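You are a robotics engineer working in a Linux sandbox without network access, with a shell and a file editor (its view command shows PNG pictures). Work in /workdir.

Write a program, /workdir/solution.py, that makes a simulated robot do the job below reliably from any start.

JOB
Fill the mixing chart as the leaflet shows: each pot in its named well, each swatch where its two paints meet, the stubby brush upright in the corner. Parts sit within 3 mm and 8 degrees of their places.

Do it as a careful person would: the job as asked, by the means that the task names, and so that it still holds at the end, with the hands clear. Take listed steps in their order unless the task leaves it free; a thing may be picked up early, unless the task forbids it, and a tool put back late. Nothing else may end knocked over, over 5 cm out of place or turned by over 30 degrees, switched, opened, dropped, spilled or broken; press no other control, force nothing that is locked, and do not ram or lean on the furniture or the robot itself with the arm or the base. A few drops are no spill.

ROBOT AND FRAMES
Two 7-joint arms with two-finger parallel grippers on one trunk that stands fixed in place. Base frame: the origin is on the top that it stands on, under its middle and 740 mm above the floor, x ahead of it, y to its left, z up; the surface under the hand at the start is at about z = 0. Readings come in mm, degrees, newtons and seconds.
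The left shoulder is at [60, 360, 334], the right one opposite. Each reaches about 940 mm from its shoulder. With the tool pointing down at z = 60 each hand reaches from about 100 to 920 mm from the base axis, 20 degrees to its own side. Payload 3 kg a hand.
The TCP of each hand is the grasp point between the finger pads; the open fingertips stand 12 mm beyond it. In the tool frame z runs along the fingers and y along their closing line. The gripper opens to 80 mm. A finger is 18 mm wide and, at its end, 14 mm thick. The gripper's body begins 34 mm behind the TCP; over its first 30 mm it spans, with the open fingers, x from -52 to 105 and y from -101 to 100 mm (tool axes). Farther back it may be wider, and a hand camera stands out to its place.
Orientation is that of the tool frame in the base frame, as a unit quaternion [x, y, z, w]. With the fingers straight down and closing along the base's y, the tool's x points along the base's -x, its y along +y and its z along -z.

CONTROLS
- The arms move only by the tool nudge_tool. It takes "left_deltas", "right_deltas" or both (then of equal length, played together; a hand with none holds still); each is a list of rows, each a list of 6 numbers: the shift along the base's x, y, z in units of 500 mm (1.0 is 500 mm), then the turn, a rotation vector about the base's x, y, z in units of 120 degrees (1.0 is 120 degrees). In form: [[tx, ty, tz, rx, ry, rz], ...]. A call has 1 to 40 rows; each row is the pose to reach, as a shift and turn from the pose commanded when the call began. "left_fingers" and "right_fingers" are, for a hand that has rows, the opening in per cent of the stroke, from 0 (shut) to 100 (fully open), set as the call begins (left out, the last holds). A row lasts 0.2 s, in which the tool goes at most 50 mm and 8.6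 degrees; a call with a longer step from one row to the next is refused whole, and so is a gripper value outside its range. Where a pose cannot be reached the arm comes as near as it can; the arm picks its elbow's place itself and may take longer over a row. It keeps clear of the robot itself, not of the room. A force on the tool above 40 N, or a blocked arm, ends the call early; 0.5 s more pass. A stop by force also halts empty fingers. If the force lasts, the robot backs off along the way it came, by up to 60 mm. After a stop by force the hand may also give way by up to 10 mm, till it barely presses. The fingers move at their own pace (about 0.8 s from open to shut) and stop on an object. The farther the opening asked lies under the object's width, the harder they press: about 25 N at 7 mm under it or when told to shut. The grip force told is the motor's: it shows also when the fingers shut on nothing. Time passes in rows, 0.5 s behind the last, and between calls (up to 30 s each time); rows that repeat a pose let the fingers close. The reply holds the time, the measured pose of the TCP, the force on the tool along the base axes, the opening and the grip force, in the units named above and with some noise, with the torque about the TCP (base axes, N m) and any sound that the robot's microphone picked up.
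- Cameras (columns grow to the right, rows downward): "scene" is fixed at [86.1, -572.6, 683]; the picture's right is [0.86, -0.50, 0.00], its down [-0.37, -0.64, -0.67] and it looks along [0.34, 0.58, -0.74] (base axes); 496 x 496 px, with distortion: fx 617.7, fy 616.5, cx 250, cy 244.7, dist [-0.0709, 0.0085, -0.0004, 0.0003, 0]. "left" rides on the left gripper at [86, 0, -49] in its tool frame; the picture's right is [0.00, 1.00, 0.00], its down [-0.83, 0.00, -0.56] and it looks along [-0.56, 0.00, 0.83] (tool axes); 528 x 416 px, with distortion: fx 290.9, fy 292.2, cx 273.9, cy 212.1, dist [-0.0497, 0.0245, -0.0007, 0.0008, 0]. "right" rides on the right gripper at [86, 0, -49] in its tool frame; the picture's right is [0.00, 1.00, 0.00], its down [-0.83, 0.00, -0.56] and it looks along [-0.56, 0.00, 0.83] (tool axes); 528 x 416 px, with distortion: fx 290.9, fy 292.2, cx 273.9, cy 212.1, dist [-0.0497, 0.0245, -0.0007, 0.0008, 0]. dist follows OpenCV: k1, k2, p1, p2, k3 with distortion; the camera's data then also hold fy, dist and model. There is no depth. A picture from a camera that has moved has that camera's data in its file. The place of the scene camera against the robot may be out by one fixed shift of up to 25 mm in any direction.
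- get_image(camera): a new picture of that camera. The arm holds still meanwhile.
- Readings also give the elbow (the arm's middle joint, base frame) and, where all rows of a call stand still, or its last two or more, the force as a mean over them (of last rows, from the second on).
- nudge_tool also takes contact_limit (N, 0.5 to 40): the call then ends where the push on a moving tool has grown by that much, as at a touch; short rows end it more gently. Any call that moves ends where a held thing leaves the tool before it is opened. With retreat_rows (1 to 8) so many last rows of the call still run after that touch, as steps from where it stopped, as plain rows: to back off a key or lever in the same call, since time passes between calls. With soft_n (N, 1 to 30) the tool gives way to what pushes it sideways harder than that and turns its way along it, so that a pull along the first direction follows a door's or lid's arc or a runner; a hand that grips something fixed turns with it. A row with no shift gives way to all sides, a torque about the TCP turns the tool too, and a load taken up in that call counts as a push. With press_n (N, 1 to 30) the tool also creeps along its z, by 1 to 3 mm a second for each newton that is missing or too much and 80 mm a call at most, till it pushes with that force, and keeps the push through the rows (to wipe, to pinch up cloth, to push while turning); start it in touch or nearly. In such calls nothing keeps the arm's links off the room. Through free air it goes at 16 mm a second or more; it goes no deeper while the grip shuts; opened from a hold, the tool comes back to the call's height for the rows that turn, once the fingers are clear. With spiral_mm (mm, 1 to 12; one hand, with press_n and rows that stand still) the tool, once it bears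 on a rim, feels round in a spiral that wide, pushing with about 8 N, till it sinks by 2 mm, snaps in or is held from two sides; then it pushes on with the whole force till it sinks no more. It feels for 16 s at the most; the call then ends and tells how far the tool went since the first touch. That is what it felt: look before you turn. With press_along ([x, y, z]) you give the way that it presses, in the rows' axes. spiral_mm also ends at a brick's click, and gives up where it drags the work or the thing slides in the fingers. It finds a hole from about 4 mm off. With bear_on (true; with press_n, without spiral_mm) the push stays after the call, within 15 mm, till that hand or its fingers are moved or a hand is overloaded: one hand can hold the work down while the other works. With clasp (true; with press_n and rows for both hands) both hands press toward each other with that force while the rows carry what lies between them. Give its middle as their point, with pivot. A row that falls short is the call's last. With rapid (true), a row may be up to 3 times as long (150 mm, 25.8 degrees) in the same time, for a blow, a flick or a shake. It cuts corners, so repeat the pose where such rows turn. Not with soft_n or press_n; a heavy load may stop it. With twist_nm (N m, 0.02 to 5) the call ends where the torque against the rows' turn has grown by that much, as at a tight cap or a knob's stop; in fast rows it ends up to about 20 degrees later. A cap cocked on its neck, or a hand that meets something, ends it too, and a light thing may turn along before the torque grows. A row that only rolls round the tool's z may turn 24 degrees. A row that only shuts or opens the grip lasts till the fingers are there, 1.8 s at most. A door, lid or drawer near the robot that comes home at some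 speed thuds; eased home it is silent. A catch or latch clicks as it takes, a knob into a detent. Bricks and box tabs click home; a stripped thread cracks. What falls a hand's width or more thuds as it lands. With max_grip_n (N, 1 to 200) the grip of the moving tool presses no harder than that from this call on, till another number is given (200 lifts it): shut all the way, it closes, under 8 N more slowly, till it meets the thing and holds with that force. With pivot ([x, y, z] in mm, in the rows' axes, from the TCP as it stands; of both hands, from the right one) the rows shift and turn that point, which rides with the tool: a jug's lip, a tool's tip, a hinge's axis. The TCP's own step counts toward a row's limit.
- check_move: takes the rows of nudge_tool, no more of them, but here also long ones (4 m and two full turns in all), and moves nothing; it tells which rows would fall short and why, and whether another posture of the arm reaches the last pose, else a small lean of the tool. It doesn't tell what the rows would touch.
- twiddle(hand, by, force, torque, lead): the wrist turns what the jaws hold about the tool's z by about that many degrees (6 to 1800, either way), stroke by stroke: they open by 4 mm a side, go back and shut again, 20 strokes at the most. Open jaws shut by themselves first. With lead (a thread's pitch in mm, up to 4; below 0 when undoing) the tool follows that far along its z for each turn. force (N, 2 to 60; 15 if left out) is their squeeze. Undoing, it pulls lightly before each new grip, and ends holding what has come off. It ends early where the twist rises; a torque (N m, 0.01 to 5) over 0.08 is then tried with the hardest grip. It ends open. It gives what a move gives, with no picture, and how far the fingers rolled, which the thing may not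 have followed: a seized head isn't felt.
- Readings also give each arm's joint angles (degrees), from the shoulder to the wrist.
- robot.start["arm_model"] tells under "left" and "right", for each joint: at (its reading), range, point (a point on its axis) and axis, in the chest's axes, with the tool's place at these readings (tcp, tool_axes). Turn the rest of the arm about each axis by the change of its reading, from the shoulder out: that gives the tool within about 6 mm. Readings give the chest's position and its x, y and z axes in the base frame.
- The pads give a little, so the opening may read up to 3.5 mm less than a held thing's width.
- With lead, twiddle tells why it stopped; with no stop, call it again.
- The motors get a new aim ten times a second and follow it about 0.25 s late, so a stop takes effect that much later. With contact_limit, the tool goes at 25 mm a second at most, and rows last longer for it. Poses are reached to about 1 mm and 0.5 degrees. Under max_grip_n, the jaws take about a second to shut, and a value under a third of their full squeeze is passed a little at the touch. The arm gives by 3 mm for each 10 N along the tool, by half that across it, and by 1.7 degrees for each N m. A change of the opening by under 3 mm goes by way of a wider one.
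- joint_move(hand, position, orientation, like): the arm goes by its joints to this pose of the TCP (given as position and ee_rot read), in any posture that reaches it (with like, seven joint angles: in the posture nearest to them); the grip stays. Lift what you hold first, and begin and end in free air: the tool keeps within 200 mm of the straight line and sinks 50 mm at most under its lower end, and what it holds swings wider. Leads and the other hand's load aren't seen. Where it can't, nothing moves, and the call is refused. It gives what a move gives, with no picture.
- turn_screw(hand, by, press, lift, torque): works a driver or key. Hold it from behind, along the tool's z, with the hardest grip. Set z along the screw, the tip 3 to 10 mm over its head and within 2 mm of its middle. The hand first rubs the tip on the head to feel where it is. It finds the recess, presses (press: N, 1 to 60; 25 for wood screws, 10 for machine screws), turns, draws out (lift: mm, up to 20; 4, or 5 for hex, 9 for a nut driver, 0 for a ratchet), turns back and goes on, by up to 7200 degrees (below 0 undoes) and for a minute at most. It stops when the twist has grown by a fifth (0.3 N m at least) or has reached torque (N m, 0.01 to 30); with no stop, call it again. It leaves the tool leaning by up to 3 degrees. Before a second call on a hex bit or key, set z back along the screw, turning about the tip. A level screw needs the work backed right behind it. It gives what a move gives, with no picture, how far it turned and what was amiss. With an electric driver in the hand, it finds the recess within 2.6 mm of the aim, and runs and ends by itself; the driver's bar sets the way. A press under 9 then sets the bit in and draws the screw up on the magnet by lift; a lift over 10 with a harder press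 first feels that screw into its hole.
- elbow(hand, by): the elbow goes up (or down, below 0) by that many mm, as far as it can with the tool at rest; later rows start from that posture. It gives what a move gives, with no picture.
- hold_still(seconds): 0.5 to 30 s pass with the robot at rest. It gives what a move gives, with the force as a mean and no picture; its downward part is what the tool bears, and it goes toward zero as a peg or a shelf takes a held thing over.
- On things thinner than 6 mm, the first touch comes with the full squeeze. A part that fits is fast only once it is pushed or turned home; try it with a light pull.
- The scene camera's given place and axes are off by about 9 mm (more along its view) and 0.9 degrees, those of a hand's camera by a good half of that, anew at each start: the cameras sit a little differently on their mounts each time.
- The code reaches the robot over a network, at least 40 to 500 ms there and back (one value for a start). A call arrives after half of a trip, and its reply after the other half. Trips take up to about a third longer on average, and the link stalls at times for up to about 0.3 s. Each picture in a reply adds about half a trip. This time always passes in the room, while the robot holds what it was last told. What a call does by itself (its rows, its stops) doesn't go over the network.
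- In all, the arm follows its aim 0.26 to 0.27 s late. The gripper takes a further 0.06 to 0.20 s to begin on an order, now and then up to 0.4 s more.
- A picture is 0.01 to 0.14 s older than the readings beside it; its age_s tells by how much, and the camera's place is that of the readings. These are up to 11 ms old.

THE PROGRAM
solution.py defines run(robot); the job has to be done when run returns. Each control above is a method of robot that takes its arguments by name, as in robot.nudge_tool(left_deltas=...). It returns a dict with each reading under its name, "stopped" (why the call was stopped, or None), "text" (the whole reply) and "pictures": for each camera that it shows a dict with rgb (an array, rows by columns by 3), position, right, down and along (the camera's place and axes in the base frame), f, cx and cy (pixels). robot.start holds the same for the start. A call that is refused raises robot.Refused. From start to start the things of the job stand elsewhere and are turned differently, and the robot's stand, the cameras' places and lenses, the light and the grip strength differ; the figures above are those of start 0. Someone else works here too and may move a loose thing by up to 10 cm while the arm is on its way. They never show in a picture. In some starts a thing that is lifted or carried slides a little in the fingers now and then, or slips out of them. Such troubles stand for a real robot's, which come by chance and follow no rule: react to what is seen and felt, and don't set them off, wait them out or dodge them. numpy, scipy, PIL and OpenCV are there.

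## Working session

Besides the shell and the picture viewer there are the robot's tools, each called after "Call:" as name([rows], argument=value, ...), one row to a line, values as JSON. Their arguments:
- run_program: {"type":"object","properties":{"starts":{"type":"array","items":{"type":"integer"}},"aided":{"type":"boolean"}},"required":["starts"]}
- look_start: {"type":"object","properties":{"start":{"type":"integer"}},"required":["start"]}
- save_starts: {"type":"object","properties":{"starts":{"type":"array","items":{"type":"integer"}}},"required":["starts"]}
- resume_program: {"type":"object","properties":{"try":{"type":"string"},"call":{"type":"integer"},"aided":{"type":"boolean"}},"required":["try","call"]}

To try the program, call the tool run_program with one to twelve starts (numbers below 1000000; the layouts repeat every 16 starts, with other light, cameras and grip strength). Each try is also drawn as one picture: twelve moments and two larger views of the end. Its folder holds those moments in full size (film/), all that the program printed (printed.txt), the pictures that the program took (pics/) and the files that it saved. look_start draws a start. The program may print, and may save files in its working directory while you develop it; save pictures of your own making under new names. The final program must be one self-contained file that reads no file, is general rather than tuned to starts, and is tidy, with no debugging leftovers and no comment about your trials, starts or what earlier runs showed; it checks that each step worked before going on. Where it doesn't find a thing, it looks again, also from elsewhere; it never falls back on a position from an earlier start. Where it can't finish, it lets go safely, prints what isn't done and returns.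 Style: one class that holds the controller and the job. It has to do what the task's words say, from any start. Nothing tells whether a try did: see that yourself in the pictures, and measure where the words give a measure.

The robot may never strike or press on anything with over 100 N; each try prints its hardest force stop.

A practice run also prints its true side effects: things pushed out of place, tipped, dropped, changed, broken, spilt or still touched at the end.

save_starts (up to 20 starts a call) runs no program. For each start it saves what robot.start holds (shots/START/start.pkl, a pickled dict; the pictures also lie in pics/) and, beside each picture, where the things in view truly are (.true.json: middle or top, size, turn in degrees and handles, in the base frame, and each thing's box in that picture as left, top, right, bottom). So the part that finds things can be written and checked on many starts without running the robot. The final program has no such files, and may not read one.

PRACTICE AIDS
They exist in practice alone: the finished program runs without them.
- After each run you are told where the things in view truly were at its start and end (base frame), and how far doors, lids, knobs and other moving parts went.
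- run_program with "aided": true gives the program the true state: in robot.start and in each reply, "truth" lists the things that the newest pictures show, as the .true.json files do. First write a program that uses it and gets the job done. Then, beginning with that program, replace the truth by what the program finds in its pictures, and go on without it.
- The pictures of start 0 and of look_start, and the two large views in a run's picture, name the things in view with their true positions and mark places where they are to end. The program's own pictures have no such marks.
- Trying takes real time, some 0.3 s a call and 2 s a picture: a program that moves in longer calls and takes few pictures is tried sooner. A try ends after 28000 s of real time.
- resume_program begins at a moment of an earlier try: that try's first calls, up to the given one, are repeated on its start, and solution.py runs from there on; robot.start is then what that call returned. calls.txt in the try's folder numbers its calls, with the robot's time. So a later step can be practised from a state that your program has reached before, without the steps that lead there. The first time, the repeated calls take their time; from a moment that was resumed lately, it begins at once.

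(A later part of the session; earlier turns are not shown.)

```bash
cd /workdir; cat src/a_head.py src/b_init.py src/c_vision.py
```

```text
"""Fills the paint mixing chart with two arms, guided by the cameras on the hands.

Lengths are in mm and angles in degrees. A frame is a 4 x 4 pose, in the base frame unless its name says otherwise.
"""
from itertools import product
from types import SimpleNamespace as Record

import cv2
import numpy as np
from numpy.linalg import inv, norm
from scipy.optimize import least_squares, linear_sum_assignment
from scipy.sparse.csgraph import dijkstra
from scipy.spatial.transform import Rotation

HANDS = {"left": 1, "right": -1}
UP = np.array([0.0, 0.0, 1.0])
DOWN = np.diag([-1.0, 1.0, -1.0, 1.0])
STROKE, HOVER = 80.0, 50.0

# The chart's frame lies in the middle of its top, with x to the reader's right and y away from the reader.
BOARD = np.array([320.0, 228.0, 22.0])
DEPTH, PLAY = 8.0, 1.15
COLUMNS, ROWS, CORNER = (-62, 0, 62, 124), (18, -32, -82), (-125, 70)
LEAFLET, LEAN = (420.0, 297.0), 30.0

# A part's frame lies in its middle, with z up. A swatch is drawn by rectangles (height, what they lack of its size),
# a round part by rings (height, radius, whether an edge shows there).
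SIZE = {"swatch": np.array([44.0, 22.0, 20.0]), "pot": np.array([30.0, 30.0, 35.0]),
        "brush": np.array([20.0, 20.0, 80.0])}
RECTANGLES = ((0.4, 1.0), (5.4, 0.15), (19.8, 0.3))
RINGS = {"pot": ((1.8, 14.6, 1), (26.6, 15.1, 1), (34.1, 15.05, 1), (34.6, 13.4, 1)),
         "brush": ((1.3, 10.0, 1), (32, 9.9, 0), (45.8, 8.6, 1), (61.8, 8.65, 1), (80, 9.05, 1))}
GRIP_HEIGHT = {"swatch": 21.5, "pot": 26.0, "brush": 53.0}

# The leaflet's steps: kind, place on the chart, and colour in linear light against the table's.
PARTS = {
    "yellow pot": ("pot", (COLUMNS[0], CORNER[1]), (4.4, 2.35, 0.01)),
    "magenta pot": ("pot", (COLUMNS[1], CORNER[1]), (3.6, 0.1, 1.15)),
    "green pot": ("pot", (COLUMNS[2], CORNER[1]), (0.01, 0.92, 0.26)),
    "black pot": ("pot", (COLUMNS[3], CORNER[1]), (0.02, 0.02, 0.02)),
    "white pot": ("pot", (CORNER[0], ROWS[0]), (3.9, 3.8, 3.6)),
    "blue pot": ("pot", (CORNER[0], ROWS[1]), (0.01, 0.48, 2.9)),
    "red pot": ("pot", (CORNER[0], ROWS[2]), (3.8, 0.06, 0.01)),
    "cream swatch": ("swatch", (COLUMNS[0], ROWS[0]), (3.7, 2.95, 1.25)),
    "pale pink swatch": ("swatch", (COLUMNS[1], ROWS[0]), (3.75, 1.75, 2.35)),
    "mint swatch": ("swatch", (COLUMNS[2], ROWS[0]), (1.07, 2.6, 1.67)),
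    "grey swatch": ("swatch", (COLUMNS[3], ROWS[0]), (0.95, 0.96, 1.03)),
    "leaf green swatch": ("swatch", (COLUMNS[0], ROWS[1]), (0.24, 1.4, 0.03)),
    "violet swatch": ("swatch", (COLUMNS[1], ROWS[1]), (0.63, 0.12, 1.62)),
    "teal swatch": ("swatch", (COLUMNS[2], ROWS[1]), (0.01, 1.16, 1.3)),
    "navy swatch": ("swatch", (COLUMNS[3], ROWS[1]), (0.02, 0.1, 0.6)),
    "orange swatch": ("swatch", (COLUMNS[0], ROWS[2]), (3.8, 0.8, 0.02)),
    "crimson swatch": ("swatch", (COLUMNS[1], ROWS[2]), (2.9, 0.03, 0.25)),
    "brown swatch": ("swatch", (COLUMNS[2], ROWS[2]), (1.07, 0.36, 0.02)),
    "maroon swatch": ("swatch", (COLUMNS[3], ROWS[2]), (0.52, 0.01, 0.04)),
    "brush": ("brush", CORNER, (2.4, 1.15, 0.08)),
}
PAINT, WOOD, LID, STEEL, BRISTLE = (np.nan,) * 3, (1.7, 0.95, 0.3), (3.3, 3.2, 2.9), (1.1, 1.1, 1.1), (2.2, 1.45, 0.45)


def pose(place=(0, 0, 0), yaw=0, pitch=0, roll=0):
    """Frames from places and angles; arrays give a stack of them."""
    angles = np.stack(np.broadcast_arrays(yaw, pitch, roll), -1)
    frame = np.tile(np.eye(4), np.broadcast_shapes(np.shape(place)[:-1], angles.shape[:-1]) + (1, 1))
    frame[..., :3, :3] = Rotation.from_euler("ZYX", angles, degrees=True).as_matrix()
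    frame[..., :3, 3] = place
    return frame


def apply(frame, points):
    return np.asarray(points, float) @ np.swapaxes(frame[..., :3, :3], -1, -2) + frame[..., None, :3, 3]


def moved(frame, step):
    """The frame shifted by step[:3] and turned about its own origin by the rotation vector step[3:]."""
    result = frame.copy()
    result[:3, :3] = Rotation.from_rotvec(step[3:], degrees=True).as_matrix() @ frame[:3, :3]
    result[:3, 3] += step[:3]
    return result


def between(start, end):
    """The step that moves one frame into the other."""
    turn = Rotation.from_matrix(end[..., :3, :3] @ np.swapaxes(start[..., :3, :3], -1, -2))
    return np.concatenate([end[..., :3, 3] - start[..., :3, 3], turn.as_rotvec(degrees=True)], -1)


def raised(frame, height):
    return pose(UP * height) @ frame


def level_axes(tool):
    """Level axes across and along the fingers' closing line, and the upright."""
    across = unit(np.cross(UP, tool[:3, 1]))
    return np.c_[across, np.cross(UP, across), UP]


def bearing(vector):
    return np.degrees(np.arctan2(vector[1], vector[0]))


def unit(vectors):
    return vectors / (norm(vectors, axis=-1, keepdims=True) + 1e-12)


def grid(*axes):
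    return np.stack(np.meshgrid(*axes, indexing="ij"), -1).reshape(-1, len(axes)).astype(float)


def span(reach, step):
    return np.arange(-reach, reach + step / 2, step)


def solid(frame, size, radius=0.0, pad=0.0):
    """A box whose upright edges are rounded by radius, to be kept clear of by pad."""
    return Record(frame=frame, half=np.asarray(size, float) / 2, radius=radius, pad=pad)


def block(low, high, **shape):
    return solid(pose(np.add(low, high) / 2), np.subtract(high, low), **shape)


class MixingChart:
    """Sees the table, plans the arms' moves and fills the chart in the leaflet's order."""

    def __init__(self, robot):
        self.robot = robot
        self.state = dict(robot.start)
        self.models = {hand: {key: np.array(value, float) for key, value in robot.start["arm_model"][hand].items()}
                       for hand in HANDS}
        self.shapes, self.skins = self.draw_shapes(), self.draw_skins()
        self.fix = {hand: pose() for hand in HANDS}
        self.camera = inv(self.tool("right")) @ self.develop("right", robot.start["pictures"]["right"]).mount
        self.board = self.leaflet = None
        self.walls, self.table_edge = [680.0, 540.0], -700.0
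        self.frames, self.lost, self.shunned, self.biases = {}, {}, [], {}
        self.active = self.load = self.aim = self.way_out = None

    # ---- Pictures and edge models ----

    @staticmethod
    def draw_shapes():
        """Edge samples of each shape: point, tangent and the normals of the two faces that meet there."""
        axes = np.eye(3)

        def rectangle(middle, size, gap, face=None):
            rows = []
            for i, side in product((0, 1), (-1, 1)):
                count = round(size[1 - i] / gap)
                for share in (np.arange(count) + 0.5) / count - 0.5:
                    point = middle + axes[i] * side * size[i] / 2 + axes[1 - i] * share * size[1 - i]
                    rows.append((point, axes[1 - i], axes[i] * side, axes[i] * side if face is None else face))
            return rows

        def circle(middle, radius, gap, face=None):
            turns = np.linspace(0, 2 * np.pi, round(2 * np.pi * radius / gap), endpoint=False)
            outs = np.c_[np.cos(turns), np.sin(turns), 0 * turns]
            return [(middle + radius * out, np.cross(UP, out), out, out if face is None else face) for out in outs]

        size = SIZE["swatch"]
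        shapes = {"swatch": [], "pot": [], "brush": [], "board": rectangle(0 * UP, BOARD, 12)}
        for (height, lack), face in zip(RECTANGLES, (-UP, None, UP)):
            shapes["swatch"] += rectangle(UP * (height - size[2] / 2), size - lack, 3.6, face)
        for x, y, z in product((-1, 1), (-1, 1), (-0.3, 0, 0.3, 0.6)):
            shapes["swatch"].append(((size - 0.15) / 2 * (x, y, z), UP, axes[0] * x, axes[1] * y))
        for kind, rings in RINGS.items():
            for height, radius, sharp in rings:
                face = -UP if height < 3 else UP if height > SIZE[kind][2] - 2 else None
                shapes[kind] += circle(UP * (height - SIZE[kind][2] / 2), radius, 3.2, face) * sharp
        for kind, place, _ in PARTS.values():
            middle, hole = np.array([*place, 0.0]), SIZE[kind] + PLAY
            shapes["board"] += circle(middle, hole[0] / 2, 5) if kind in RINGS else rectangle(middle, hole, 6)
        shapes["leaflet"] = rectangle(np.array([0, LEAFLET[1] / 2, 0]), LEAFLET, 8)
        shapes["wall"] = [(axes[0] * x, axes[0], UP, UP) for x in span(400, 10)]
        shapes = {kind: np.array(rows).transpose(1, 0, 2) for kind, rows in shapes.items()}
        shapes["board"][2:] = shapes["leaflet"][2:] = UP
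        shapes["pot"][2:, shapes["pot"][0, :, 2] == shapes["pot"][0, :, 2].max()] = UP
        return shapes

    @staticmethod
    def draw_skins():
        """Surface samples of each part: point, normal and colour."""
        size, skins = SIZE["swatch"], {"swatch": [], "pot": [], "brush": []}
        for x, y in grid((-0.3, 0, 0.3), (-0.25, 0, 0.25)):
            for kind, top, bottom in (("swatch", PAINT, WOOD), ("pot", PAINT, PAINT), ("brush", BRISTLE, PAINT)):
                skins[kind] += [(SIZE[kind] * (x, y, 0.5), UP, top), (SIZE[kind] * (x, y, -0.5), -UP, bottom)]
        for out, share in product(pose(yaw=np.arange(4) * 90)[:, :3, 0], (-0.3, 0, 0.3)):
            for height, colour in ((2.7, WOOD), (10, PAINT), (16, PAINT)):
                point = size * (out / 2 + np.cross(UP, out) * share - UP / 2) + UP * height
                skins["swatch"].append((point, out, colour))
        bands = {"pot": {6: PAINT, 13: PAINT, 21: PAINT, 31: LID},
                 "brush": {8: PAINT, 22: PAINT, 37: PAINT, 54: STEEL, 67: BRISTLE, 74: BRISTLE}}
        for kind, out in product(bands, pose(yaw=np.arange(12) * 30)[:, :3, 0]):
            for height, colour in bands[kind].items():
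                skins[kind].append((SIZE[kind] * (out * 0.48 - UP / 2) + UP * height, out, colour))
        return {kind: np.array(rows).transpose(1, 0, 2) for kind, rows in skins.items()}

    def outline(self, kind, frames, eye):
        """For a stack of frames: the shape's edge points, their tangents, and which of them face the eye."""
        points, tangents, one, other = self.shapes[kind]
        eyes = apply(inv(frames), [eye])
        sight = unit(eyes - points)
        facing = np.maximum((sight * one).sum(-1), (sight * other).sum(-1)) > 0.1
        points, tangents = (np.broadcast_to(a, sight.shape) for a in (points, tangents))
        if kind in RINGS:
            heights, sides = grid(np.arange(2, SIZE[kind][2], 3.2), (-1, 1)).T
            radii, away = np.interp(heights, *np.transpose(RINGS[kind])[:2]), norm(eyes[..., :2], axis=-1)
            turns = np.arctan2(eyes[..., 1], eyes[..., 0]) + sides * np.arccos(np.minimum(radii / away, 1))
            limb = np.stack([radii * np.cos(turns), radii * np.sin(turns),
                             0 * turns + heights - SIZE[kind][2] / 2], -1)
            points, tangents = np.hstack([points, limb]), np.hstack([tangents, 0 * limb + UP])
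            facing = np.hstack([facing, away > radii + 0.2 * abs(eyes[..., 2])])
        return apply(frames, points), tangents @ frames[:, :3, :3].transpose(0, 2, 1), facing

    def develop(self, hand, picture):
        """A picture as a view: undistorted, in linear light, with the camera's frame and the fingers before it."""
        lens = np.array([[picture["f"], 0, picture["cx"] - 0.5], [0, picture["fy"], picture["cy"] - 0.5], [0, 0, 1]])
        light = (picture["rgb"].astype(np.float32) / 255) ** 2.2
        maps = cv2.initUndistortRectifyMap(lens, np.array(picture["dist"]), None, lens, light.shape[1::-1], cv2.CV_32F)
        light = cv2.GaussianBlur(cv2.remap(light, *maps, cv2.INTER_CUBIC, borderMode=cv2.BORDER_REPLICATE), (0, 0), 0.6)
        mount = pose(picture["position"])
        mount[:3, :3] = Rotation.from_matrix(np.c_[picture["right"], picture["down"], picture["along"]]).as_matrix()
        tool, width = self.tool(hand), self.state[hand + "_width"]
        fingers = [solid(tool @ pose((0, side * (width / 2 + out), z)), size) for side in (-1, 1)
                   for out, z, size in ((7, 1, (20, 15, 24)), (16, -22, (24, 26, 26)))]
        return Record(hand=hand, light=np.maximum(light, 0), lens=lens, mount=mount, frame=mount @ self.fix[hand],
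                      fingers=fingers, dark=0.05 * float(np.median(light)), fields={})

    @staticmethod
    def project(view, points):
        rays = (points - view.frame[:3, 3]) @ view.frame[:3, :3] @ view.lens.T
        return rays[..., :2] / np.maximum(rays[..., 2:], 1.0)

    @staticmethod
    def sample(image, pixels):
        pixels = pixels.astype(np.float32)
        return cv2.remap(image, pixels[..., 0], pixels[..., 1], cv2.INTER_LINEAR)

    def visible(self, view, points, solids):
        """Which points lie within the picture with none of the solids or fingers in the line of sight."""
        flat, bodies, eye = points.reshape(-1, 3), [*solids, *view.fingers], view.frame[:3, 3]
        frames, halves = np.array([body.frame for body in bodies]), np.array([body.half for body in bodies])
        eyes = ((eye - frames[:, None, :3, 3]) @ frames[:, :3, :3])[:, 0]

        def hidden(targets, which, slack):
            rays = frames[which, :3, :3].transpose(0, 2, 1) @ (targets - eye).T + 1e-9
            middle, half = -eyes[which, :, None] / rays, (halves[which, :, None] + slack) / abs(rays)
            enter, leave = (middle - half).max(1), (middle + half).min(1)
            return (enter < leave) & (enter < 0.998) & (leave > 0)

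        centre = flat.mean(0, keepdims=True)
        near = hidden(centre, slice(None), norm(flat - centre, axis=1).max() + 1)[:, 0]
        (u, v), (height, width) = self.project(view, flat).T, view.light.shape[:2]
        shown = (u > 5) & (u < width - 6) & (v > 5) & (v < height - 6) & ~hidden(flat, near, 0).any(0)
        return shown.reshape(points.shape[:-1])

    def trace(self, view, kind, frames, solids):
        """The shape's edges in the picture: points, pixels, normals there, and which of them can be seen."""
        points, tangents, facing = self.outline(kind, frames, view.frame[:3, 3])
        pixels = self.project(view, points)
        normals = unit((self.project(view, points + 0.1 * tangents) - pixels) @ [[0, 1], [-1, 0]])
        return points, pixels, normals, facing & self.visible(view, points, solids)

    @staticmethod
    def edge_field(view, scale):
        """Edge directions as vectors of double angle: 1 long on a clear edge, fading over about scale pixels."""
        if scale not in view.fields:
            image = cv2.GaussianBlur(np.log(view.light + view.dark), (0, 0), 0.3 * scale)
            down, right = np.array(np.gradient(image, axis=(0, 1))) * np.sqrt(scale)
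            thin = cv2.Canny((1000 * right).astype(np.int16), (1000 * down).astype(np.int16), 35, 50, L2gradient=True)
            field = np.dstack([(right ** 2 - down ** 2).sum(-1), 2 * (right * down).sum(-1)])
            field *= (thin > 0)[..., None] / (norm(field, axis=-1, keepdims=True) + 0.08 ** 2)
            field = cv2.GaussianBlur(field.astype(np.float32), (0, 0), scale) * (2.8 * scale)
            view.fields[scale] = field / np.maximum(norm(field, axis=-1, keepdims=True), 1)
        return view.fields[scale]

    def support(self, kind, frames, views, solids, shifts=np.zeros((1, 3)), grain=1.0):
        """How well the views bear out each frame at each shift (0 to 1), and how many edge samples each one shows."""
        total, count = np.zeros((len(frames), len(shifts))), np.zeros((len(frames), 1))
        for view in views:
            _, pixels, normals, shown = self.trace(view, kind, frames, solids)
            middle = frames[:, :3, 3].mean(0)
            offsets = (self.project(view, middle + shifts) - self.project(view, middle)).astype(np.float32)
            scale = grain * view.lens[0, 0] / norm(middle - view.frame[:3, 3])
            field = self.edge_field(view, max(1, round(2 * scale) / 2))
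            doubled = np.stack([normals[..., 0] ** 2 - normals[..., 1] ** 2, 2 * normals.prod(-1)], -1)
            for i in np.flatnonzero(shown.any(1)):
                u, v = pixels[i, shown[i]].T.astype(np.float32)
                found = cv2.remap(field, offsets[:, :1] + u, offsets[:, 1:] + v, cv2.INTER_LINEAR)
                total[i] += found.reshape(len(shifts), -1) @ doubled[i, shown[i]].ravel().astype(np.float32)
            count[:, 0] += shown.sum(1)
        return total / (count + 5), count

    def search(self, kind, frames, views, solids, shifts, grain=1.0):
        """The best supported of all the frames at all the shifts, and its support."""
        scores, _ = self.support(kind, frames, views, solids, shifts, grain)
        i, j = np.unravel_index(scores.argmax(), scores.shape)
        return pose(shifts[j]) @ frames[i], scores[i, j]

    def match_edges(self, view, kind, frame, solids, reach):
        """Per edge sample: its point, pixels of offset per mm it moves, the offset to the edge seen, and a weight."""
        points, pixels, normals, shown = (a[0] for a in self.trace(view, kind, frame[None], solids))
        if not shown.any():
            return np.zeros((0, 3)), np.zeros((0, 3)), np.zeros(0), np.zeros(0)
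        points, pixels, normals = points[shown], pixels[shown], normals[shown]
        reach = max(1.5, round(reach * view.lens[0, 0] / norm(frame[:3, 3] - view.frame[:3, 3])))
        steps = span(reach + 1, 0.5)
        light = self.sample(view.light, pixels[:, None] + steps[:, None] * normals[:, None])
        slope = norm((light[:, 2:] - light[:, :-2]) / (light.mean(1, keepdims=True) + view.dark), axis=-1)
        before, here, after = slope[:, :-2], slope[:, 1:-1], slope[:, 2:]
        peaks = (here >= before) & (here > after)
        merit = peaks * here / (here + 0.3) * np.exp(-(steps[2:-2] / reach) ** 2)
        offsets = steps[2:-2] + 0.25 * (before - after) / np.minimum(before - 2 * here + after, -1e-9)
        best = np.arange(len(points)), merit.argmax(1)
        rates = np.c_[normals, -(normals * pixels).sum(1)] @ view.lens @ view.frame[:3, :3].T
        rates /= ((points - view.frame[:3, 3]) @ view.frame[:3, 2])[:, None]
        return points, rates, (peaks * offsets)[best], (peaks * here ** 2 / (here ** 2 + 0.1 ** 2))[best]

    @staticmethod
    def lever(points, rates, origin):
        """Pixels of offset for each part of a step about the origin."""
        return np.c_[rates, np.radians(np.cross(points - origin, rates))]

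    @staticmethod
    def solve(rates, offsets, weights, prior, drift, width):
        """A robust least-squares step, drawn back by the prior toward where the fit began."""
        step = np.zeros(len(prior))
        for _ in range(4):
            weighted = rates.T * weights / (1 + ((offsets - rates @ step) / width) ** 2)
            step = np.linalg.solve(weighted @ rates + prior, weighted @ offsets - prior @ drift)
        return step

    def fit(self, kind, start, views, solids, spread=(9, 9, 0.01, 0.01, 0.01, 20), axes=np.eye(3)):
        """Fits a shape to the edges seen; spread says how free it is along and about the axes."""
        turn = np.kron(np.eye(2), axes)
        prior, frame = turn @ np.diag(np.power(spread, -2.0)) @ turn.T, start
        for reach in (3, 2, 1.5, 1, 0.7, 0.7):
            matches = [self.match_edges(view, kind, frame, solids, reach) for view in views]
            points, rates, offsets, weights = (np.concatenate(a) for a in zip(*matches))
            rates = self.lever(points, rates, frame[:3, 3])
            frame = moved(frame, self.solve(rates, offsets, weights, prior, between(start, frame), 0.7 * reach))
        return frame, self.support(kind, frame[None], views, solids)[0].item()

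    def refine(self, kind, start, views, solids):
        """Fits a part; unless it lies flat on the table, its height and lean may change if that fits much better."""
        kept = free = self.fit(kind, start, views, solids)
        if 0.2 < kept[1] < 0.7 and (self.lowest(kind, start) > 5 or 0.01 < abs(start[2, 2]) < 0.9999):
            for _ in range(2):
                free = self.fit(kind, free[0], views, solids, (9, 9, 4, 10, 10, 20))
        return free if free[1] > kept[1] + 0.08 else kept

    def spot_board(self, view, near, reach, turn, solids=(), spread=(30, 30, 15, 2, 2, 10)):
        """The board's frame as one view shows it, sought around a guess, or None."""
        frames, gap = near @ pose(yaw=span(turn, 2)), min(4, reach / 8)
        frame, _ = self.search("board", frames, [view], solids, grid(span(reach, gap), span(reach, gap), 0), 0.75 * gap)
        for _ in range(3):
            frame, support = self.fit("board", frame, [view], solids, spread)
        return frame if support > 0.5 else None

    def calibrate(self, sightings):
        """Finds the board and the error of each camera's mount from (view, board as seen in it) pairs."""
        corners = grid((-1, 1), (-1, 1), 0) * BOARD / 3
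        eyes = [(view, apply(inv(view.frame) @ seen, corners)) for view, seen in sightings]

        def unpack(x):
            fixes = {hand: moved(pose(), step) for hand, step in zip(HANDS, x[4:].reshape(2, 6))}
            return self.board @ pose(x[:3], x[3]), fixes

        def misfit(x):
            board, fixes = unpack(x)
            gaps = [apply(view.mount @ fixes[view.hand], seen) - apply(board, corners) for view, seen in eyes]
            return np.r_[np.ravel(gaps), x * np.r_[0, 0, 10, 0, np.tile(np.repeat([0.02, 0.2], 3), 2)]]

        self.board, self.fix = unpack(least_squares(misfit, np.zeros(16), loss="soft_l1", f_scale=0.3).x)
        for view, _ in sightings:
            view.frame = view.mount @ self.fix[view.hand]
```

```bash
cd /workdir; cat src/d_world.py
```

```text
    # ---- What stands where ----

    def fixtures(self):
        """The room and the robot's own stand, with the leaflet and the board once they are found."""
        solids = [block((-2000, -2000, -100), (2000, 2000, 0)),
                  block((self.walls[0], -2000, 0), (3000, 2000, 2000), pad=3),
                  block((-2000, self.walls[1], 0), (2000, 3000, 2000), pad=8),
                  block((-50, -50, 0), (50, 50, 90), radius=50, pad=4),
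                  block((-100, -28, 85), (74, 28, 132), pad=4),
                  solid(pose((-55, 0, 475), pitch=-9), (36, 36, 720), radius=18, pad=10)]
        for y in (model["point"][0][1] for model in self.models.values()):
            solids += [block((-94, y - 96, 0), (134, y + 96, 28), radius=72, pad=2),
                       block((-80, y - 72, 0), (130, y + 72, 140), radius=70, pad=2),
                       block((-5, y - 65, 140), (125, y + 65, 400), radius=65, pad=2)]
        if self.leaflet is not None:
            solids.append(solid(self.leaflet @ pose((0, LEAFLET[1] / 2, -75)), (*LEAFLET, 150), pad=6))
        else:
            solids.append(block((400, -2000, 0), (3000, 2000, 285)))
        if self.board is not None:
            solids.append(solid(raised(self.board, -BOARD[2] / 2), BOARD))
        return solids

    def solids(self, but=None):
        """The fixtures and all known parts except one."""
        return self.fixtures() + [self.body_of(name, frame) for name, frame in self.frames.items() if name != but]

    @staticmethod
    def body_of(name, frame):
        kind = PARTS[name][0]
        return solid(frame, SIZE[kind], SIZE[kind][0] / 2 * (kind in RINGS), pad=1.5)

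    def slot(self, name, yaws=0):
        """The frame of a part that sits in its place."""
        kind, place, _ = PARTS[name]
        return self.board @ pose((*place, SIZE[kind][2] / 2 - DEPTH), yaws)

    def seated(self, name):
        if name not in self.frames:
            return False
        local, limit = inv(self.slot(name)) @ self.frames[name], np.cos(np.radians(5))
        return norm(local[:3, 3]) < 2.5 and local[2, 2] > limit and (PARTS[name][0] in RINGS or abs(local[0, 0]) > limit)

    @staticmethod
    def lowest(kind, frames):
        """The height of a part's lowest point."""
        upward = abs(frames[..., 2, :3])
        if kind in RINGS:
            upward = upward * (0, 0, 1) + norm(upward[..., :2], axis=-1, keepdims=True) * (1, 0, 0)
        return frames[..., 2, 3] - upward @ SIZE[kind] / 2

    def over_board(self, points, border=0.0):
        return (abs(apply(inv(self.board), np.atleast_2d(points))[:, :2]) < BOARD[:2] / 2 + border).all(1)

    def move_board(self, seen):
        """Takes the board to be where it was seen, together with all that lies on it."""
        board = pose((*seen[:2, 3], BOARD[2]), bearing(seen[:3, 0]))
        for name, frame in self.frames.items():
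            if self.over_board(frame[:3, 3]):
                self.frames[name] = board @ inv(self.board) @ frame
        self.board = board

    def table_points(self, gap):
        points = grid(np.arange(30, self.walls[0] - 10, gap), np.arange(self.walls[1] - 20, -700, -gap), 0)
        return points[points[:, 1] > self.table_edge]

    def tiles(self, near, reach):
        """Points around which a part may lie, on the table and on the board, the nearest first."""
        points = self.table_points(36)
        points = np.vstack([points[~self.over_board(points, -15)], points[self.over_board(points, 15)] + UP * BOARD[2]])
        distances = norm((points - near)[:, :2], axis=1)
        return points[np.argsort(distances)[:np.count_nonzero(distances < reach)]]

    def colour_costs(self, kind, frames, views, solids):
        """How ill each name's colours suit each frame, whatever the shade and the sheen; 0 is a perfect match."""
        names = [name for name in PARTS if PARTS[name][0] == kind]
        points, normals, colours = self.skins[kind]
        colours = np.where(np.isnan(colours), np.array([PARTS[name][2] for name in names])[:, None], colours)
        shade, sheen = grid(span(2.5, 0.5), (0, 0.04, 0.1, 0.2, 0.35)).T
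        total, count = np.zeros((len(names), len(frames))), np.full(len(frames), 1e-6)
        for view in views:
            table = self.table_points(25)
            table = table[self.visible(view, table + UP, solids)]
            table = table[np.argsort(norm(table - frames[0, :3, 3], axis=1))[:80]]
            if len(table) < 10:
                continue
            grey = np.median(self.sample(view.light, self.project(view, table[None]))[0], 0)
            for i, frame in enumerate(frames):
                spots, outs = apply(frame, points), normals @ frame[:3, :3].T
                facing = (unit(view.frame[:3, 3] - spots) * outs).sum(1)
                use = (facing > 0.3) & self.visible(view, spots, solids)
                if use.any():
                    seen = self.sample(view.light, self.project(view, spots[None, use]))[0] / grey
                    level = np.maximum(outs[use, 2:], 0)
                    gain = (0.4 + 0.6 * level) * np.exp(shade * (0.4 - 0.25 * level))
                    expected = colours[:, use, None] * gain[..., None] + sheen[:, None]
                    misfit = (np.log((expected + 0.1) / (seen[:, None] + 0.1)) ** 2).sum(-1) / 0.15 ** 2
                    total[:, i] += np.log1p((misfit + 0.5 * shade ** 2 + 3 * sheen).min(-1)) @ facing[use]
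                    count[i] += facing[use].sum()
        return dict(zip(names, (total + 9e-6) / count))

    def rests(self, kind, tumbled):
        """Stacks of ways a part can lie on the plane z = 0, flat or at any lean, as far as its outline tells."""
        if tumbled:
            step, rolls = {"swatch": (15, np.arange(0, 90, 15)), "pot": (15, 0), "brush": (7.5, 0)}[kind]
            stacks = [pose((0, 0, 0), *grid(np.arange(0, 360, step), np.arange(0, 91, step), rolls).T)]
        else:
            stacks = [pose(yaw=np.arange(0, 180, 10) if kind == "swatch" else [0]),
                      pose(yaw=np.arange(0, 180, 6 if kind == "brush" else 12), pitch=90)]
        return [pose(np.outer(-self.lowest(kind, frames), UP)) @ frames for frames in stacks]

    def identify(self, kind, frame, views, solids):
        """Fits a part near a frame, tells by its colours which way up it is, and rates how sure the find is."""
        frame, _ = self.refine(kind, frame, views, solids)
        frames = frame @ pose(roll=np.arange(0, 360, 180 if kind in RINGS else 90))
        frames[:, 2, 3] += self.lowest(kind, frame) - self.lowest(kind, frames)
        costs = self.colour_costs(kind, frames, views, solids)
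        least = np.min(list(costs.values()), 0)
        best = np.argmin(least + 0.25 * (frames[:, 2, 2] < 0.9))
        frame, support = self.refine(kind, frames[best], views, solids)
        return [Record(name=name, frame=frame, merit=support - 0.15 * cost[best] - 0.05 * (frame[2, 2] < 0.9))
                for name, cost in costs.items() if cost[best] < min(least[best] + 0.6, 3.2)]

    def views_of(self, point, views, solids, count):
        probes = point + grid((-12, 12), (-12, 12), 0)
        shown = [self.visible(view, probes, solids).mean() for view in views]
        order = np.argsort([norm(view.frame[:3, 3] - point) * (2 - share) for view, share in zip(views, shown)])
        return [views[i] for i in order if shown[i] > 0][:count]

    def clutter(self, tile, views):
        """How much outline that is neither known nor a straight line the views show around a point of the table."""
        solids = [solid(body.frame, 2 * body.half + 6) for body in self.solids()]
        probes, amounts = tile + grid(span(30, 2), span(30, 2), 15), []
        for view in self.views_of(tile + UP * 20, views, self.fixtures(), 2):
            field = self.sample(self.edge_field(view, 1), self.project(view, probes[None]))[0]
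            field *= self.visible(view, probes, solids)[:, None]
            amounts.append(norm(field, axis=1).mean() - norm(field.mean(0)))
        return max(amounts, default=0)

    def has_room(self, kind, frame):
        return self.distance(apply(frame, self.skins[kind][0] * 0.5) + 5 * UP, self.solids()).min() > 0

    def scan(self, views, tiles, least, tumbled=False):
        """Looks for the parts that are not known within the tiles, and takes finds of at least that merit."""
        finds, gap = [], 4 if tumbled else 3

        def accept(bar):
            for find in sorted(finds, key=lambda entry: -entry.merit):
                if find.merit > bar and find.name not in self.frames and self.has_room(PARTS[find.name][0], find.frame):
                    self.frames[find.name] = find.frame
                    self.lost.pop(find.name, None)

        for tile in tiles:
            wanted = sorted({PARTS[name][0] for name in PARTS if name not in self.frames})
            if not wanted or self.clutter(tile, views) < 0.04:
                continue
            solids = self.solids()
            seen = self.views_of(tile + UP * 20, views, solids, 3)
            heights = 0 if tile[2] == 0 else (12, 6, 0, -4, -DEPTH) if tumbled else (0, -DEPTH)
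            shifts = grid(span(21, gap), span(21, gap), heights)
            for kind, frames in ((kind, frames) for kind in wanted for frames in self.rests(kind, tumbled)):
                frame, support = self.search(kind, pose(tile) @ frames, seen[:2 + tumbled], solids, shifts, 0.57 * gap)
                if support > 0.3 and self.has_room(kind, frame):
                    finds += self.identify(kind, frame, seen, solids)
            accept(0.45)
        accept(least)

    def lose(self, name):
        self.lost[name] = self.frames.pop(name)[:3, 3]

    def track(self, name, views, least):
        """Fits a part anew; it counts as lost if it isn't about where it was, or has left its place on the chart."""
        kind, old, solids, seated = PARTS[name][0], self.frames[name], self.solids(name), self.seated(name)
        turns = span(16, 4) if kind == "swatch" or old[2, 2] < 0.9 else [0]
        frames = pose(old[:3, 3], turns) @ pose(-old[:3, 3]) @ old
        frame = old if seated else self.search(kind, frames, views, solids, grid(span(6, 1), span(6, 1), 0))[0]
        self.frames[name], support = self.refine(kind, frame, views, solids)
        costs = self.colour_costs(kind, self.frames[name][None], views, solids)
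        if support < least or costs[name] > min(costs.values()) + 0.8 or (seated and not self.seated(name)):
            self.lose(name)
        elif seated:
            self.frames[name] = old

    def review(self, views, needed=()):
        """Checks the needed parts and all others that the views show well."""
        for name, frame in list(self.frames.items()):
            near = [view for view in views if norm(view.frame[:3, 3] - frame[:3, 3]) < 300]
            if name in needed:
                self.track(name, views, 0.45)
            elif not (self.load and name == self.load.name):
                if self.support(PARTS[name][0], frame[None], near, self.solids(name))[1] > 50:
                    self.track(name, near, 0.25)

    @staticmethod
    def distance(points, solids):
        """From each point to the nearest of the solids, less its pad."""
        nearest = np.full(points.shape[:-1], np.inf)
        for body in solids:
            local = abs((points - body.frame[:3, 3]) @ body.frame[:3, :3]) - body.half
            x, y, z = local[..., 0] + body.radius, local[..., 1] + body.radius, local[..., 2]
            flat = np.hypot(np.maximum(x, 0), np.maximum(y, 0)) + np.minimum(np.maximum(x, y), 0) - body.radius
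            gap = np.hypot(np.maximum(flat, 0), np.maximum(z, 0)) + np.minimum(np.maximum(flat, z), 0)
            nearest = np.minimum(nearest, gap - body.pad)
        return nearest

    def spot_leaflet(self, views):
        """The leaflet's frame, sought behind the board, or None."""
        u, v, yaw = grid(span(168, 12), np.arange(120, 300, 9), span(12, 4)).T
        frames = raised(self.board, 5 - BOARD[2]) @ pose(np.c_[u, v, 0 * u], yaw, 0, 90 - LEAN)
        frame, _ = self.search("leaflet", frames, views, [], np.zeros((1, 3)), grain=7)
        frames = pose(frame[:3, 3], span(3, 1)) @ pose(-frame[:3, 3]) @ frame
        frame, _ = self.search("leaflet", frames, views, [], grid(span(14, 2), span(14, 2), 0), grain=3)
        frame, support = self.fit("leaflet", frame, views, [], (9, 9, 1, 1, 1, 3))
        return frame if support > 0.45 else None

    def spot_line(self, views, frames):
        """The first of the frames at which a long straight edge runs along the table, or None."""
        solids = self.fixtures()[3:]
        support = self.support("wall", frames, views, solids, grain=3)[0][:, 0]
        found = np.flatnonzero(support > max(0.2, 0.6 * support.max()))
        return frames[found[0], :3, 3] if len(found) else None
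```

```bash
cd /workdir; cat src/e_motion.py
```

```text
    # ---- Arms ----

    def call(self, control, **arguments):
        """Runs one control, keeps its readings and tells why it was stopped, if it was."""
        self.state.update(getattr(self.robot, control)(**arguments))
        if self.load:
            name = self.load.name
            self.frames[name] = self.tool(self.active) @ self.load.grip
            if self.state[self.active + "_width"] < 12:
                self.load, self.aim = None, self.tool(self.active)
                self.lose(name)
                raise RuntimeError(f"the {name} slipped out of the fingers")
        return self.state["stopped"]

    def tool(self, hand):
        frame = pose(self.state[hand + "_position"])
        frame[:3, :3] = Rotation.from_quat(self.state[hand + "_ee_rot"]).as_matrix()
        return frame

    def joints(self, hand):
        return np.array(self.state[hand + "_joint angles"], float)

    def forward(self, hand, joints):
        """For rows of joint angles: the tool's frames, and each joint's axis and a point on it."""
        model, axes, pivots = self.models[hand], [], []
        frames = pose(np.tile(self.state["chest position"], (len(joints), 1)))
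        for axis, point, angle in zip(unit(model["axis"]), model["point"], np.radians(joints - model["at"]).T):
            axes.append(frames[:, :3, :3] @ axis)
            pivots.append(frames[:, :3, :3] @ point + frames[:, :3, 3])
            cross, angle = np.cross(np.eye(3), axis), angle[:, None, None]
            frames[:, :3, :3] = frames[:, :3, :3] @ (np.eye(3) + np.sin(angle) * cross
                                                     + (1 - np.cos(angle)) * (cross @ cross))
            frames[:, :3, 3] = pivots[-1] - frames[:, :3, :3] @ point
        tool = pose(model["tcp"])
        tool[:3, :3] = Rotation.from_matrix(model["tool_axes"].T).as_matrix()
        return frames @ tool, np.stack(axes, 1), np.stack(pivots, 1)

    def inverse(self, hand, goals, seeds, rounds=30):
        """Joint angles that reach the goals, close to the seeds and off the limits, and which goals they do reach."""
        low, high = self.models[hand]["range"].T
        joints, scale = seeds.copy(), np.repeat([1 / 300, np.pi / 180], 3)
        for left in range(rounds, -1, -1):
            frames, axes, pivots = self.forward(hand, joints)
            errors = between(frames, goals) * scale
            if not left:
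                return joints, norm(errors, axis=1) < 0.005
            rates = np.dstack([np.cross(axes, frames[:, None, :3, 3] - pivots) / 300, axes])
            ease = 0.15 * (seeds - joints) * [0, 0, 1, 0, 0.5, 0, 0]
            ease = np.radians(ease + 0.5 * (np.clip(joints, low + 20, high - 20) - joints)) * (left > 6)
            errors -= (ease[:, None] @ rates)[:, 0]
            spread = rates.transpose(0, 2, 1) @ rates + 1e-3 * np.eye(6)
            step = np.degrees((rates @ np.linalg.solve(spread, errors[..., None]))[..., 0] + ease)
            joints = np.clip(joints + step / np.maximum(1, abs(step).max(1, keepdims=True) / 25), low + 4, high - 4)

    def seeds(self, hand, goals, swing=0):
        """Elbow-up postures that face the goals, with the elbow swung aside and the hand turned their way."""
        model, joints = self.models[hand], np.tile([0.0, 0, swing, 0, 0, 60, -45], (len(goals), 1))
        wrists = goals[:, :3, 3] - 207 * goals[:, :3, 2] - model["point"][0]
        joints[:, 0] = bearing(wrists.T) * np.sign(model["axis"][0, 2]) - swing
        joints[:, 1], joints[:, 3] = 10, 130
        frames, axes, _ = self.forward(hand, joints)
        twist = np.degrees(np.arctan2((np.cross(frames[:, :3, 1], goals[:, :3, 1]) * axes[:, 6]).sum(1),
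                                      (frames[:, :3, 1] * goals[:, :3, 1]).sum(1)))
        joints[:, 6] += twist
        return joints

    def arm_spheres(self, hand, joints):
        """Middles and radii of balls that enclose the arm between shoulder and hand."""
        _, axes, pivots = self.forward(hand, joints)
        shoulder, upper, elbow, wrist = (pivots[:, i] for i in (1, 2, 3, 4))
        forearm = axes[:, 4] * np.sign(((elbow - wrist) * axes[:, 4]).sum(1, keepdims=True))
        balls = [(0.4 * shoulder + 0.6 * upper, 65), (0.1 * shoulder + 0.9 * upper, 70), (pivots[:, 6], 52)]
        balls += [(wrist + forearm * length, 62) for length in (0, 80, 160, 240, 320)]
        for side in (-1, 1):
            balls += [(elbow + side * 50 * axes[:, 3], 65), (wrist + side * 70 * axes[:, 5], 55),
                      (wrist + side * 65 * axes[:, 5] + 90 * forearm, 45)]
        return np.stack([middle for middle, _ in balls], 1), np.array([radius for _, radius in balls])

    def hand_spheres(self, width, load=None):
        """Middles, in the tool's frame, and radii of balls on the hand, its camera and what it holds."""
        groups = [(grid((-7, 7), (-1, 1), z) * (1, width / 2 + out, 1), 2)
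                  for z, out in ((10, 2), (10, 12), (-6, 2), (-6, 12.5), (-18, 19), (-28, 24))]
        groups += [(grid(span(18, 12), span(96, 16), -39), 5), (grid(0, span(78, 26), (-62, -98, -132)), 25),
                   (grid((-48, -32), (-12, 12), (-52, -84)), 4), (grid((40, 65), 0, -92), 12),
                   (grid(95, 0, -70), 23), (grid(0, 0, (-150, -195)), 46)]
        if load:
            kind = PARTS[load.name][0]
            hull = self.shapes[kind][0][::3]
            groups.append((apply(load.grip, hull - np.sign(hull) * 1.5), 0.5))
        return np.vstack([points for points, _ in groups]), np.concatenate([[r] * len(p) for p, r in groups])

    def other_arm(self, hand):
        """The other arm as solids, where it stands or, if it is out, where it will be parked."""
        other, = set(HANDS) - {hand}
        joints = self.home(other)[1] if other == self.active else self.joints(other)
        middles, radii = self.arm_spheres(other, joints[None])
        wrist = solid(self.forward(other, joints[None])[0][0] @ pose((30, 0, -90)), (170, 205, 205), pad=10)
        return [wrist] + [solid(pose(p), [2 * r] * 3, r, pad=5) for p, r in zip(middles[0], radii)]

    def hand_room(self, frames, spheres, solids):
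        return (self.distance(apply(frames, spheres[0]), solids) - spheres[1]).min(-1)

    def arm_room(self, hand, joints):
        middles, radii = self.arm_spheres(hand, joints)
        return (self.distance(middles, self.fixtures() + self.other_arm(hand)) - radii).min(-1)

    def postures(self, hand, goals, spheres, solids, lift=0.0):
        """For each goal of the tool: a cost (inf if it can't be had) and the joint angles lift above it."""
        costs, postures = np.full(len(goals), np.inf), np.zeros((len(goals), 7))
        low, high = self.models[hand]["range"].T
        room = np.min([self.hand_room(raised(goals, h), spheres, solids) for h in {0, lift / 2, lift}], 0)
        for swing in (0, -45, 45):
            todo = np.flatnonzero((room > 0) & (costs > 40))
            if len(todo):
                lower, good = self.inverse(hand, goals[todo], self.seeds(hand, goals[todo], swing))
                upper, also = self.inverse(hand, raised(goals[todo], lift), lower, 6 if lift else 0)
                gap = np.minimum(self.arm_room(hand, lower), self.arm_room(hand, upper))
                strain = np.maximum(16 - np.minimum(lower - low, high - lower), 0).sum(1)
                cost = 3 * strain + np.maximum(20 - gap, 0) + 0.1 * abs(lower[:, 1:6] - (0, 0, 120, 0, 60)).sum(1)
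                for where in (frame for side, frame in self.shunned if side == hand):
                    apart = norm(between(raised(goals[todo], lift), where).reshape(-1, 2, 3), axis=-1)
                    cost += (apart[:, 0] < 30) * (15 + 200 * (apart[:, 1] < 14))
                better = good & also & (gap > 0) & (cost < costs[todo])
                costs[todo[better]], postures[todo[better]] = cost[better], upper[better]
        return costs, postures

    def home(self, hand):
        """Where an arm waits, high over its own side: the tool's frame and the joint angles."""
        goal = pose([(340, 370 * HANDS[hand], 470)]) @ DOWN
        return goal[0], self.inverse(hand, goal, self.seeds(hand, goal))[0][0]

    def route(self, hand, goal, joints, barred):
        """Postures that lead to the goal by moves straight in the joints, as low and direct as is clear."""
        start, here = self.joints(hand), self.tool(hand)
        spheres = self.hand_spheres(self.state[hand + "_width"], self.load)
        solids = self.solids(self.load and self.load.name) + self.other_arm(hand)

        def room(path):
            return np.minimum(self.hand_room(self.forward(hand, path)[0], spheres, solids), self.arm_room(hand, path))

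        def clear(i, j):
            shares = np.linspace(0, 1, int(abs(nodes[j] - nodes[i]).max() / 1.5) + 3)[:, None]
            path = nodes[i] + shares * (nodes[j] - nodes[i])
            gaps, out = room(path), np.minimum(abs(path - start).max(1), abs(path - joints).max(1))
            return (gaps > np.minimum(least + 0.5 * out, 10)).all()

        nodes, least = np.array([start, joints]), min(room(np.array([start, joints])).min(), 0) - 1
        if (0, 1) not in barred and clear(0, 1):
            return [(1, joints)]
        shares, lifts, outs = grid((0, 0.5, 1), (0, 45, 120, 260), (0, 1)).T
        vias = np.array([moved(here, share * between(here, goal)) for share in shares])
        vias[:, :3, 3] += np.outer(lifts, UP) + np.outer(outs, (1, 1, 0)) * 0.4 * ((340, 0, 0) - vias[:, :3, 3])
        vias, good = self.inverse(hand, vias, start + shares[:, None] * (joints - start))
        vias = np.vstack([vias[good], self.home(hand)[1]])
        nodes = np.vstack([nodes, vias[room(vias) > 10]])
        heights = self.forward(hand, nodes)[0][:, 2, 3]
        lengths = norm((nodes[:, None] - nodes) * (1, 1, 1, 1, 0.6, 0.6, 0.3), axis=-1) + 10
        lengths += 0.1 * np.maximum(heights[:, None], heights)
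        for pair in barred | {(0, 1)}:
            lengths[pair] = 0
        checked = set()
        while True:
            before, chain = dijkstra(lengths, indices=0, return_predecessors=True)[1], [1]
            if before[1] < 0:
                raise RuntimeError("no clear way for the arm")
            while chain[0]:
                chain.insert(0, before[chain[0]])
            for pair in zip(chain, chain[1:]):
                if pair not in checked and not clear(*pair):
                    lengths[pair] = 0
                    break
                checked.add(pair)
            else:
                return [(i, nodes[i]) for i in chain[1:]]

    def note_aim(self, goal, stopped):
        """Keeps track of the pose last commanded, from which the next rows count: the joints stick a little."""
        miss = between(goal, self.tool(self.active))
        gains = np.where(abs(miss) > 1.8, 1, 0.25)
        gains[2] = 1 if stopped else gains[2]
        self.aim = moved(goal, miss * gains)

    def swing(self, hand, goal, like):
        """One move straight in the joints."""
        stopped = self.call("joint_move", hand=hand, position=goal[:3, 3].tolist(), like=like.tolist(),
                            orientation=Rotation.from_matrix(goal[:3, :3]).as_quat().tolist())
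        self.note_aim(goal, stopped)
        if stopped:
            raise RuntimeError(f"the {hand} arm was stopped on its way")

    def travel(self, hand, goal, joints):
        """Takes the arm through free air to the goal, which is shunned if that fails; the other arm parks first."""
        if self.active not in (None, hand):
            self.park(self.active)
        self.active, barred = hand, set()
        self.shunned.append((hand, goal))
        for _ in range(4):
            first = True
            try:
                for node, target in self.route(hand, goal, joints, barred):
                    start = self.joints(hand)
                    legs = int(abs(target - start)[:6].max() / 55) + 1
                    for leg in range(1, legs + 1):
                        like = start + (target - start) * leg / legs
                        self.swing(hand, goal if (node, leg) == (1, legs) else self.forward(hand, like[None])[0][0], like)
                        first = False
                self.shunned.pop()
                return
            except self.robot.Refused:
                barred = barred | {(0, node)} if first else set()
            except RuntimeError:
                if self.state["stopped"] and self.state[hand + "_width"] < 12:
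                    self.shunned.pop()
                raise
        raise RuntimeError(f"the {hand} arm refuses the way")

    def park(self, hand):
        self.travel(hand, *self.home(hand))
        self.active = None

    def nudge(self, rows, **options):
        return self.call("nudge_tool", **{self.active + "_deltas": np.asarray(rows, float).tolist()}, **options)

    def slide(self, goal, pace=25.0, **limits):
        """A short straight move of the tool, by pace mm a row; tells why it was stopped, if it was."""
        step = between(self.aim, goal)
        count = min(int(max(norm(step[:3]) / pace, norm(step[3:]) / 6)) + 1, 40)
        stopped = self.nudge(np.outer(np.arange(1, count + 1) / count, step / np.repeat([500, 120], 3)), **limits)
        self.note_aim(goal, stopped)
        return stopped

    def set_fingers(self, width):
        self.nudge(np.zeros((3, 6)), **{self.active + "_fingers": min(100.0, 100 * width / STROKE)})

    def look(self):
        self.call("hold_still", seconds=0.5)
        return self.develop(self.active, self.robot.get_image(camera=self.active)["pictures"][self.active])

    def look_at(self, point, distance, yaw=0.0, slant=0.0, hand=None):
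        """A list with one view of the point from about that far, slanting toward the bearing yaw; empty if none is had."""
        hand = hand or ("left" if point[1] > 150 else "right")
        turns, slants, extras = grid(span(90, 30), span(30, 15), (0, 70, 140)).T
        cameras = pose(point, yaw + turns, -(slant + slants)) @ pose((0, 0, 0), 90, 0, 180)
        goals = cameras @ pose(np.outer(-distance - extras, UP)) @ inv(self.camera)
        order = np.argsort(abs(turns) / 30 + abs(slants) / 12 + extras / 50)
        for batch in np.split(order, [1, 12]):
            costs, postures = self.postures(hand, goals[batch], self.hand_spheres(STROKE + 30), self.solids())
            for i in np.flatnonzero(costs < 70)[:2]:
                try:
                    self.travel(hand, goals[batch[i]], postures[i])
                except RuntimeError:
                    continue
                if self.state[hand + "_width"] < STROKE - 5:
                    self.set_fingers(STROKE)
                return [self.look()]
        return []
```

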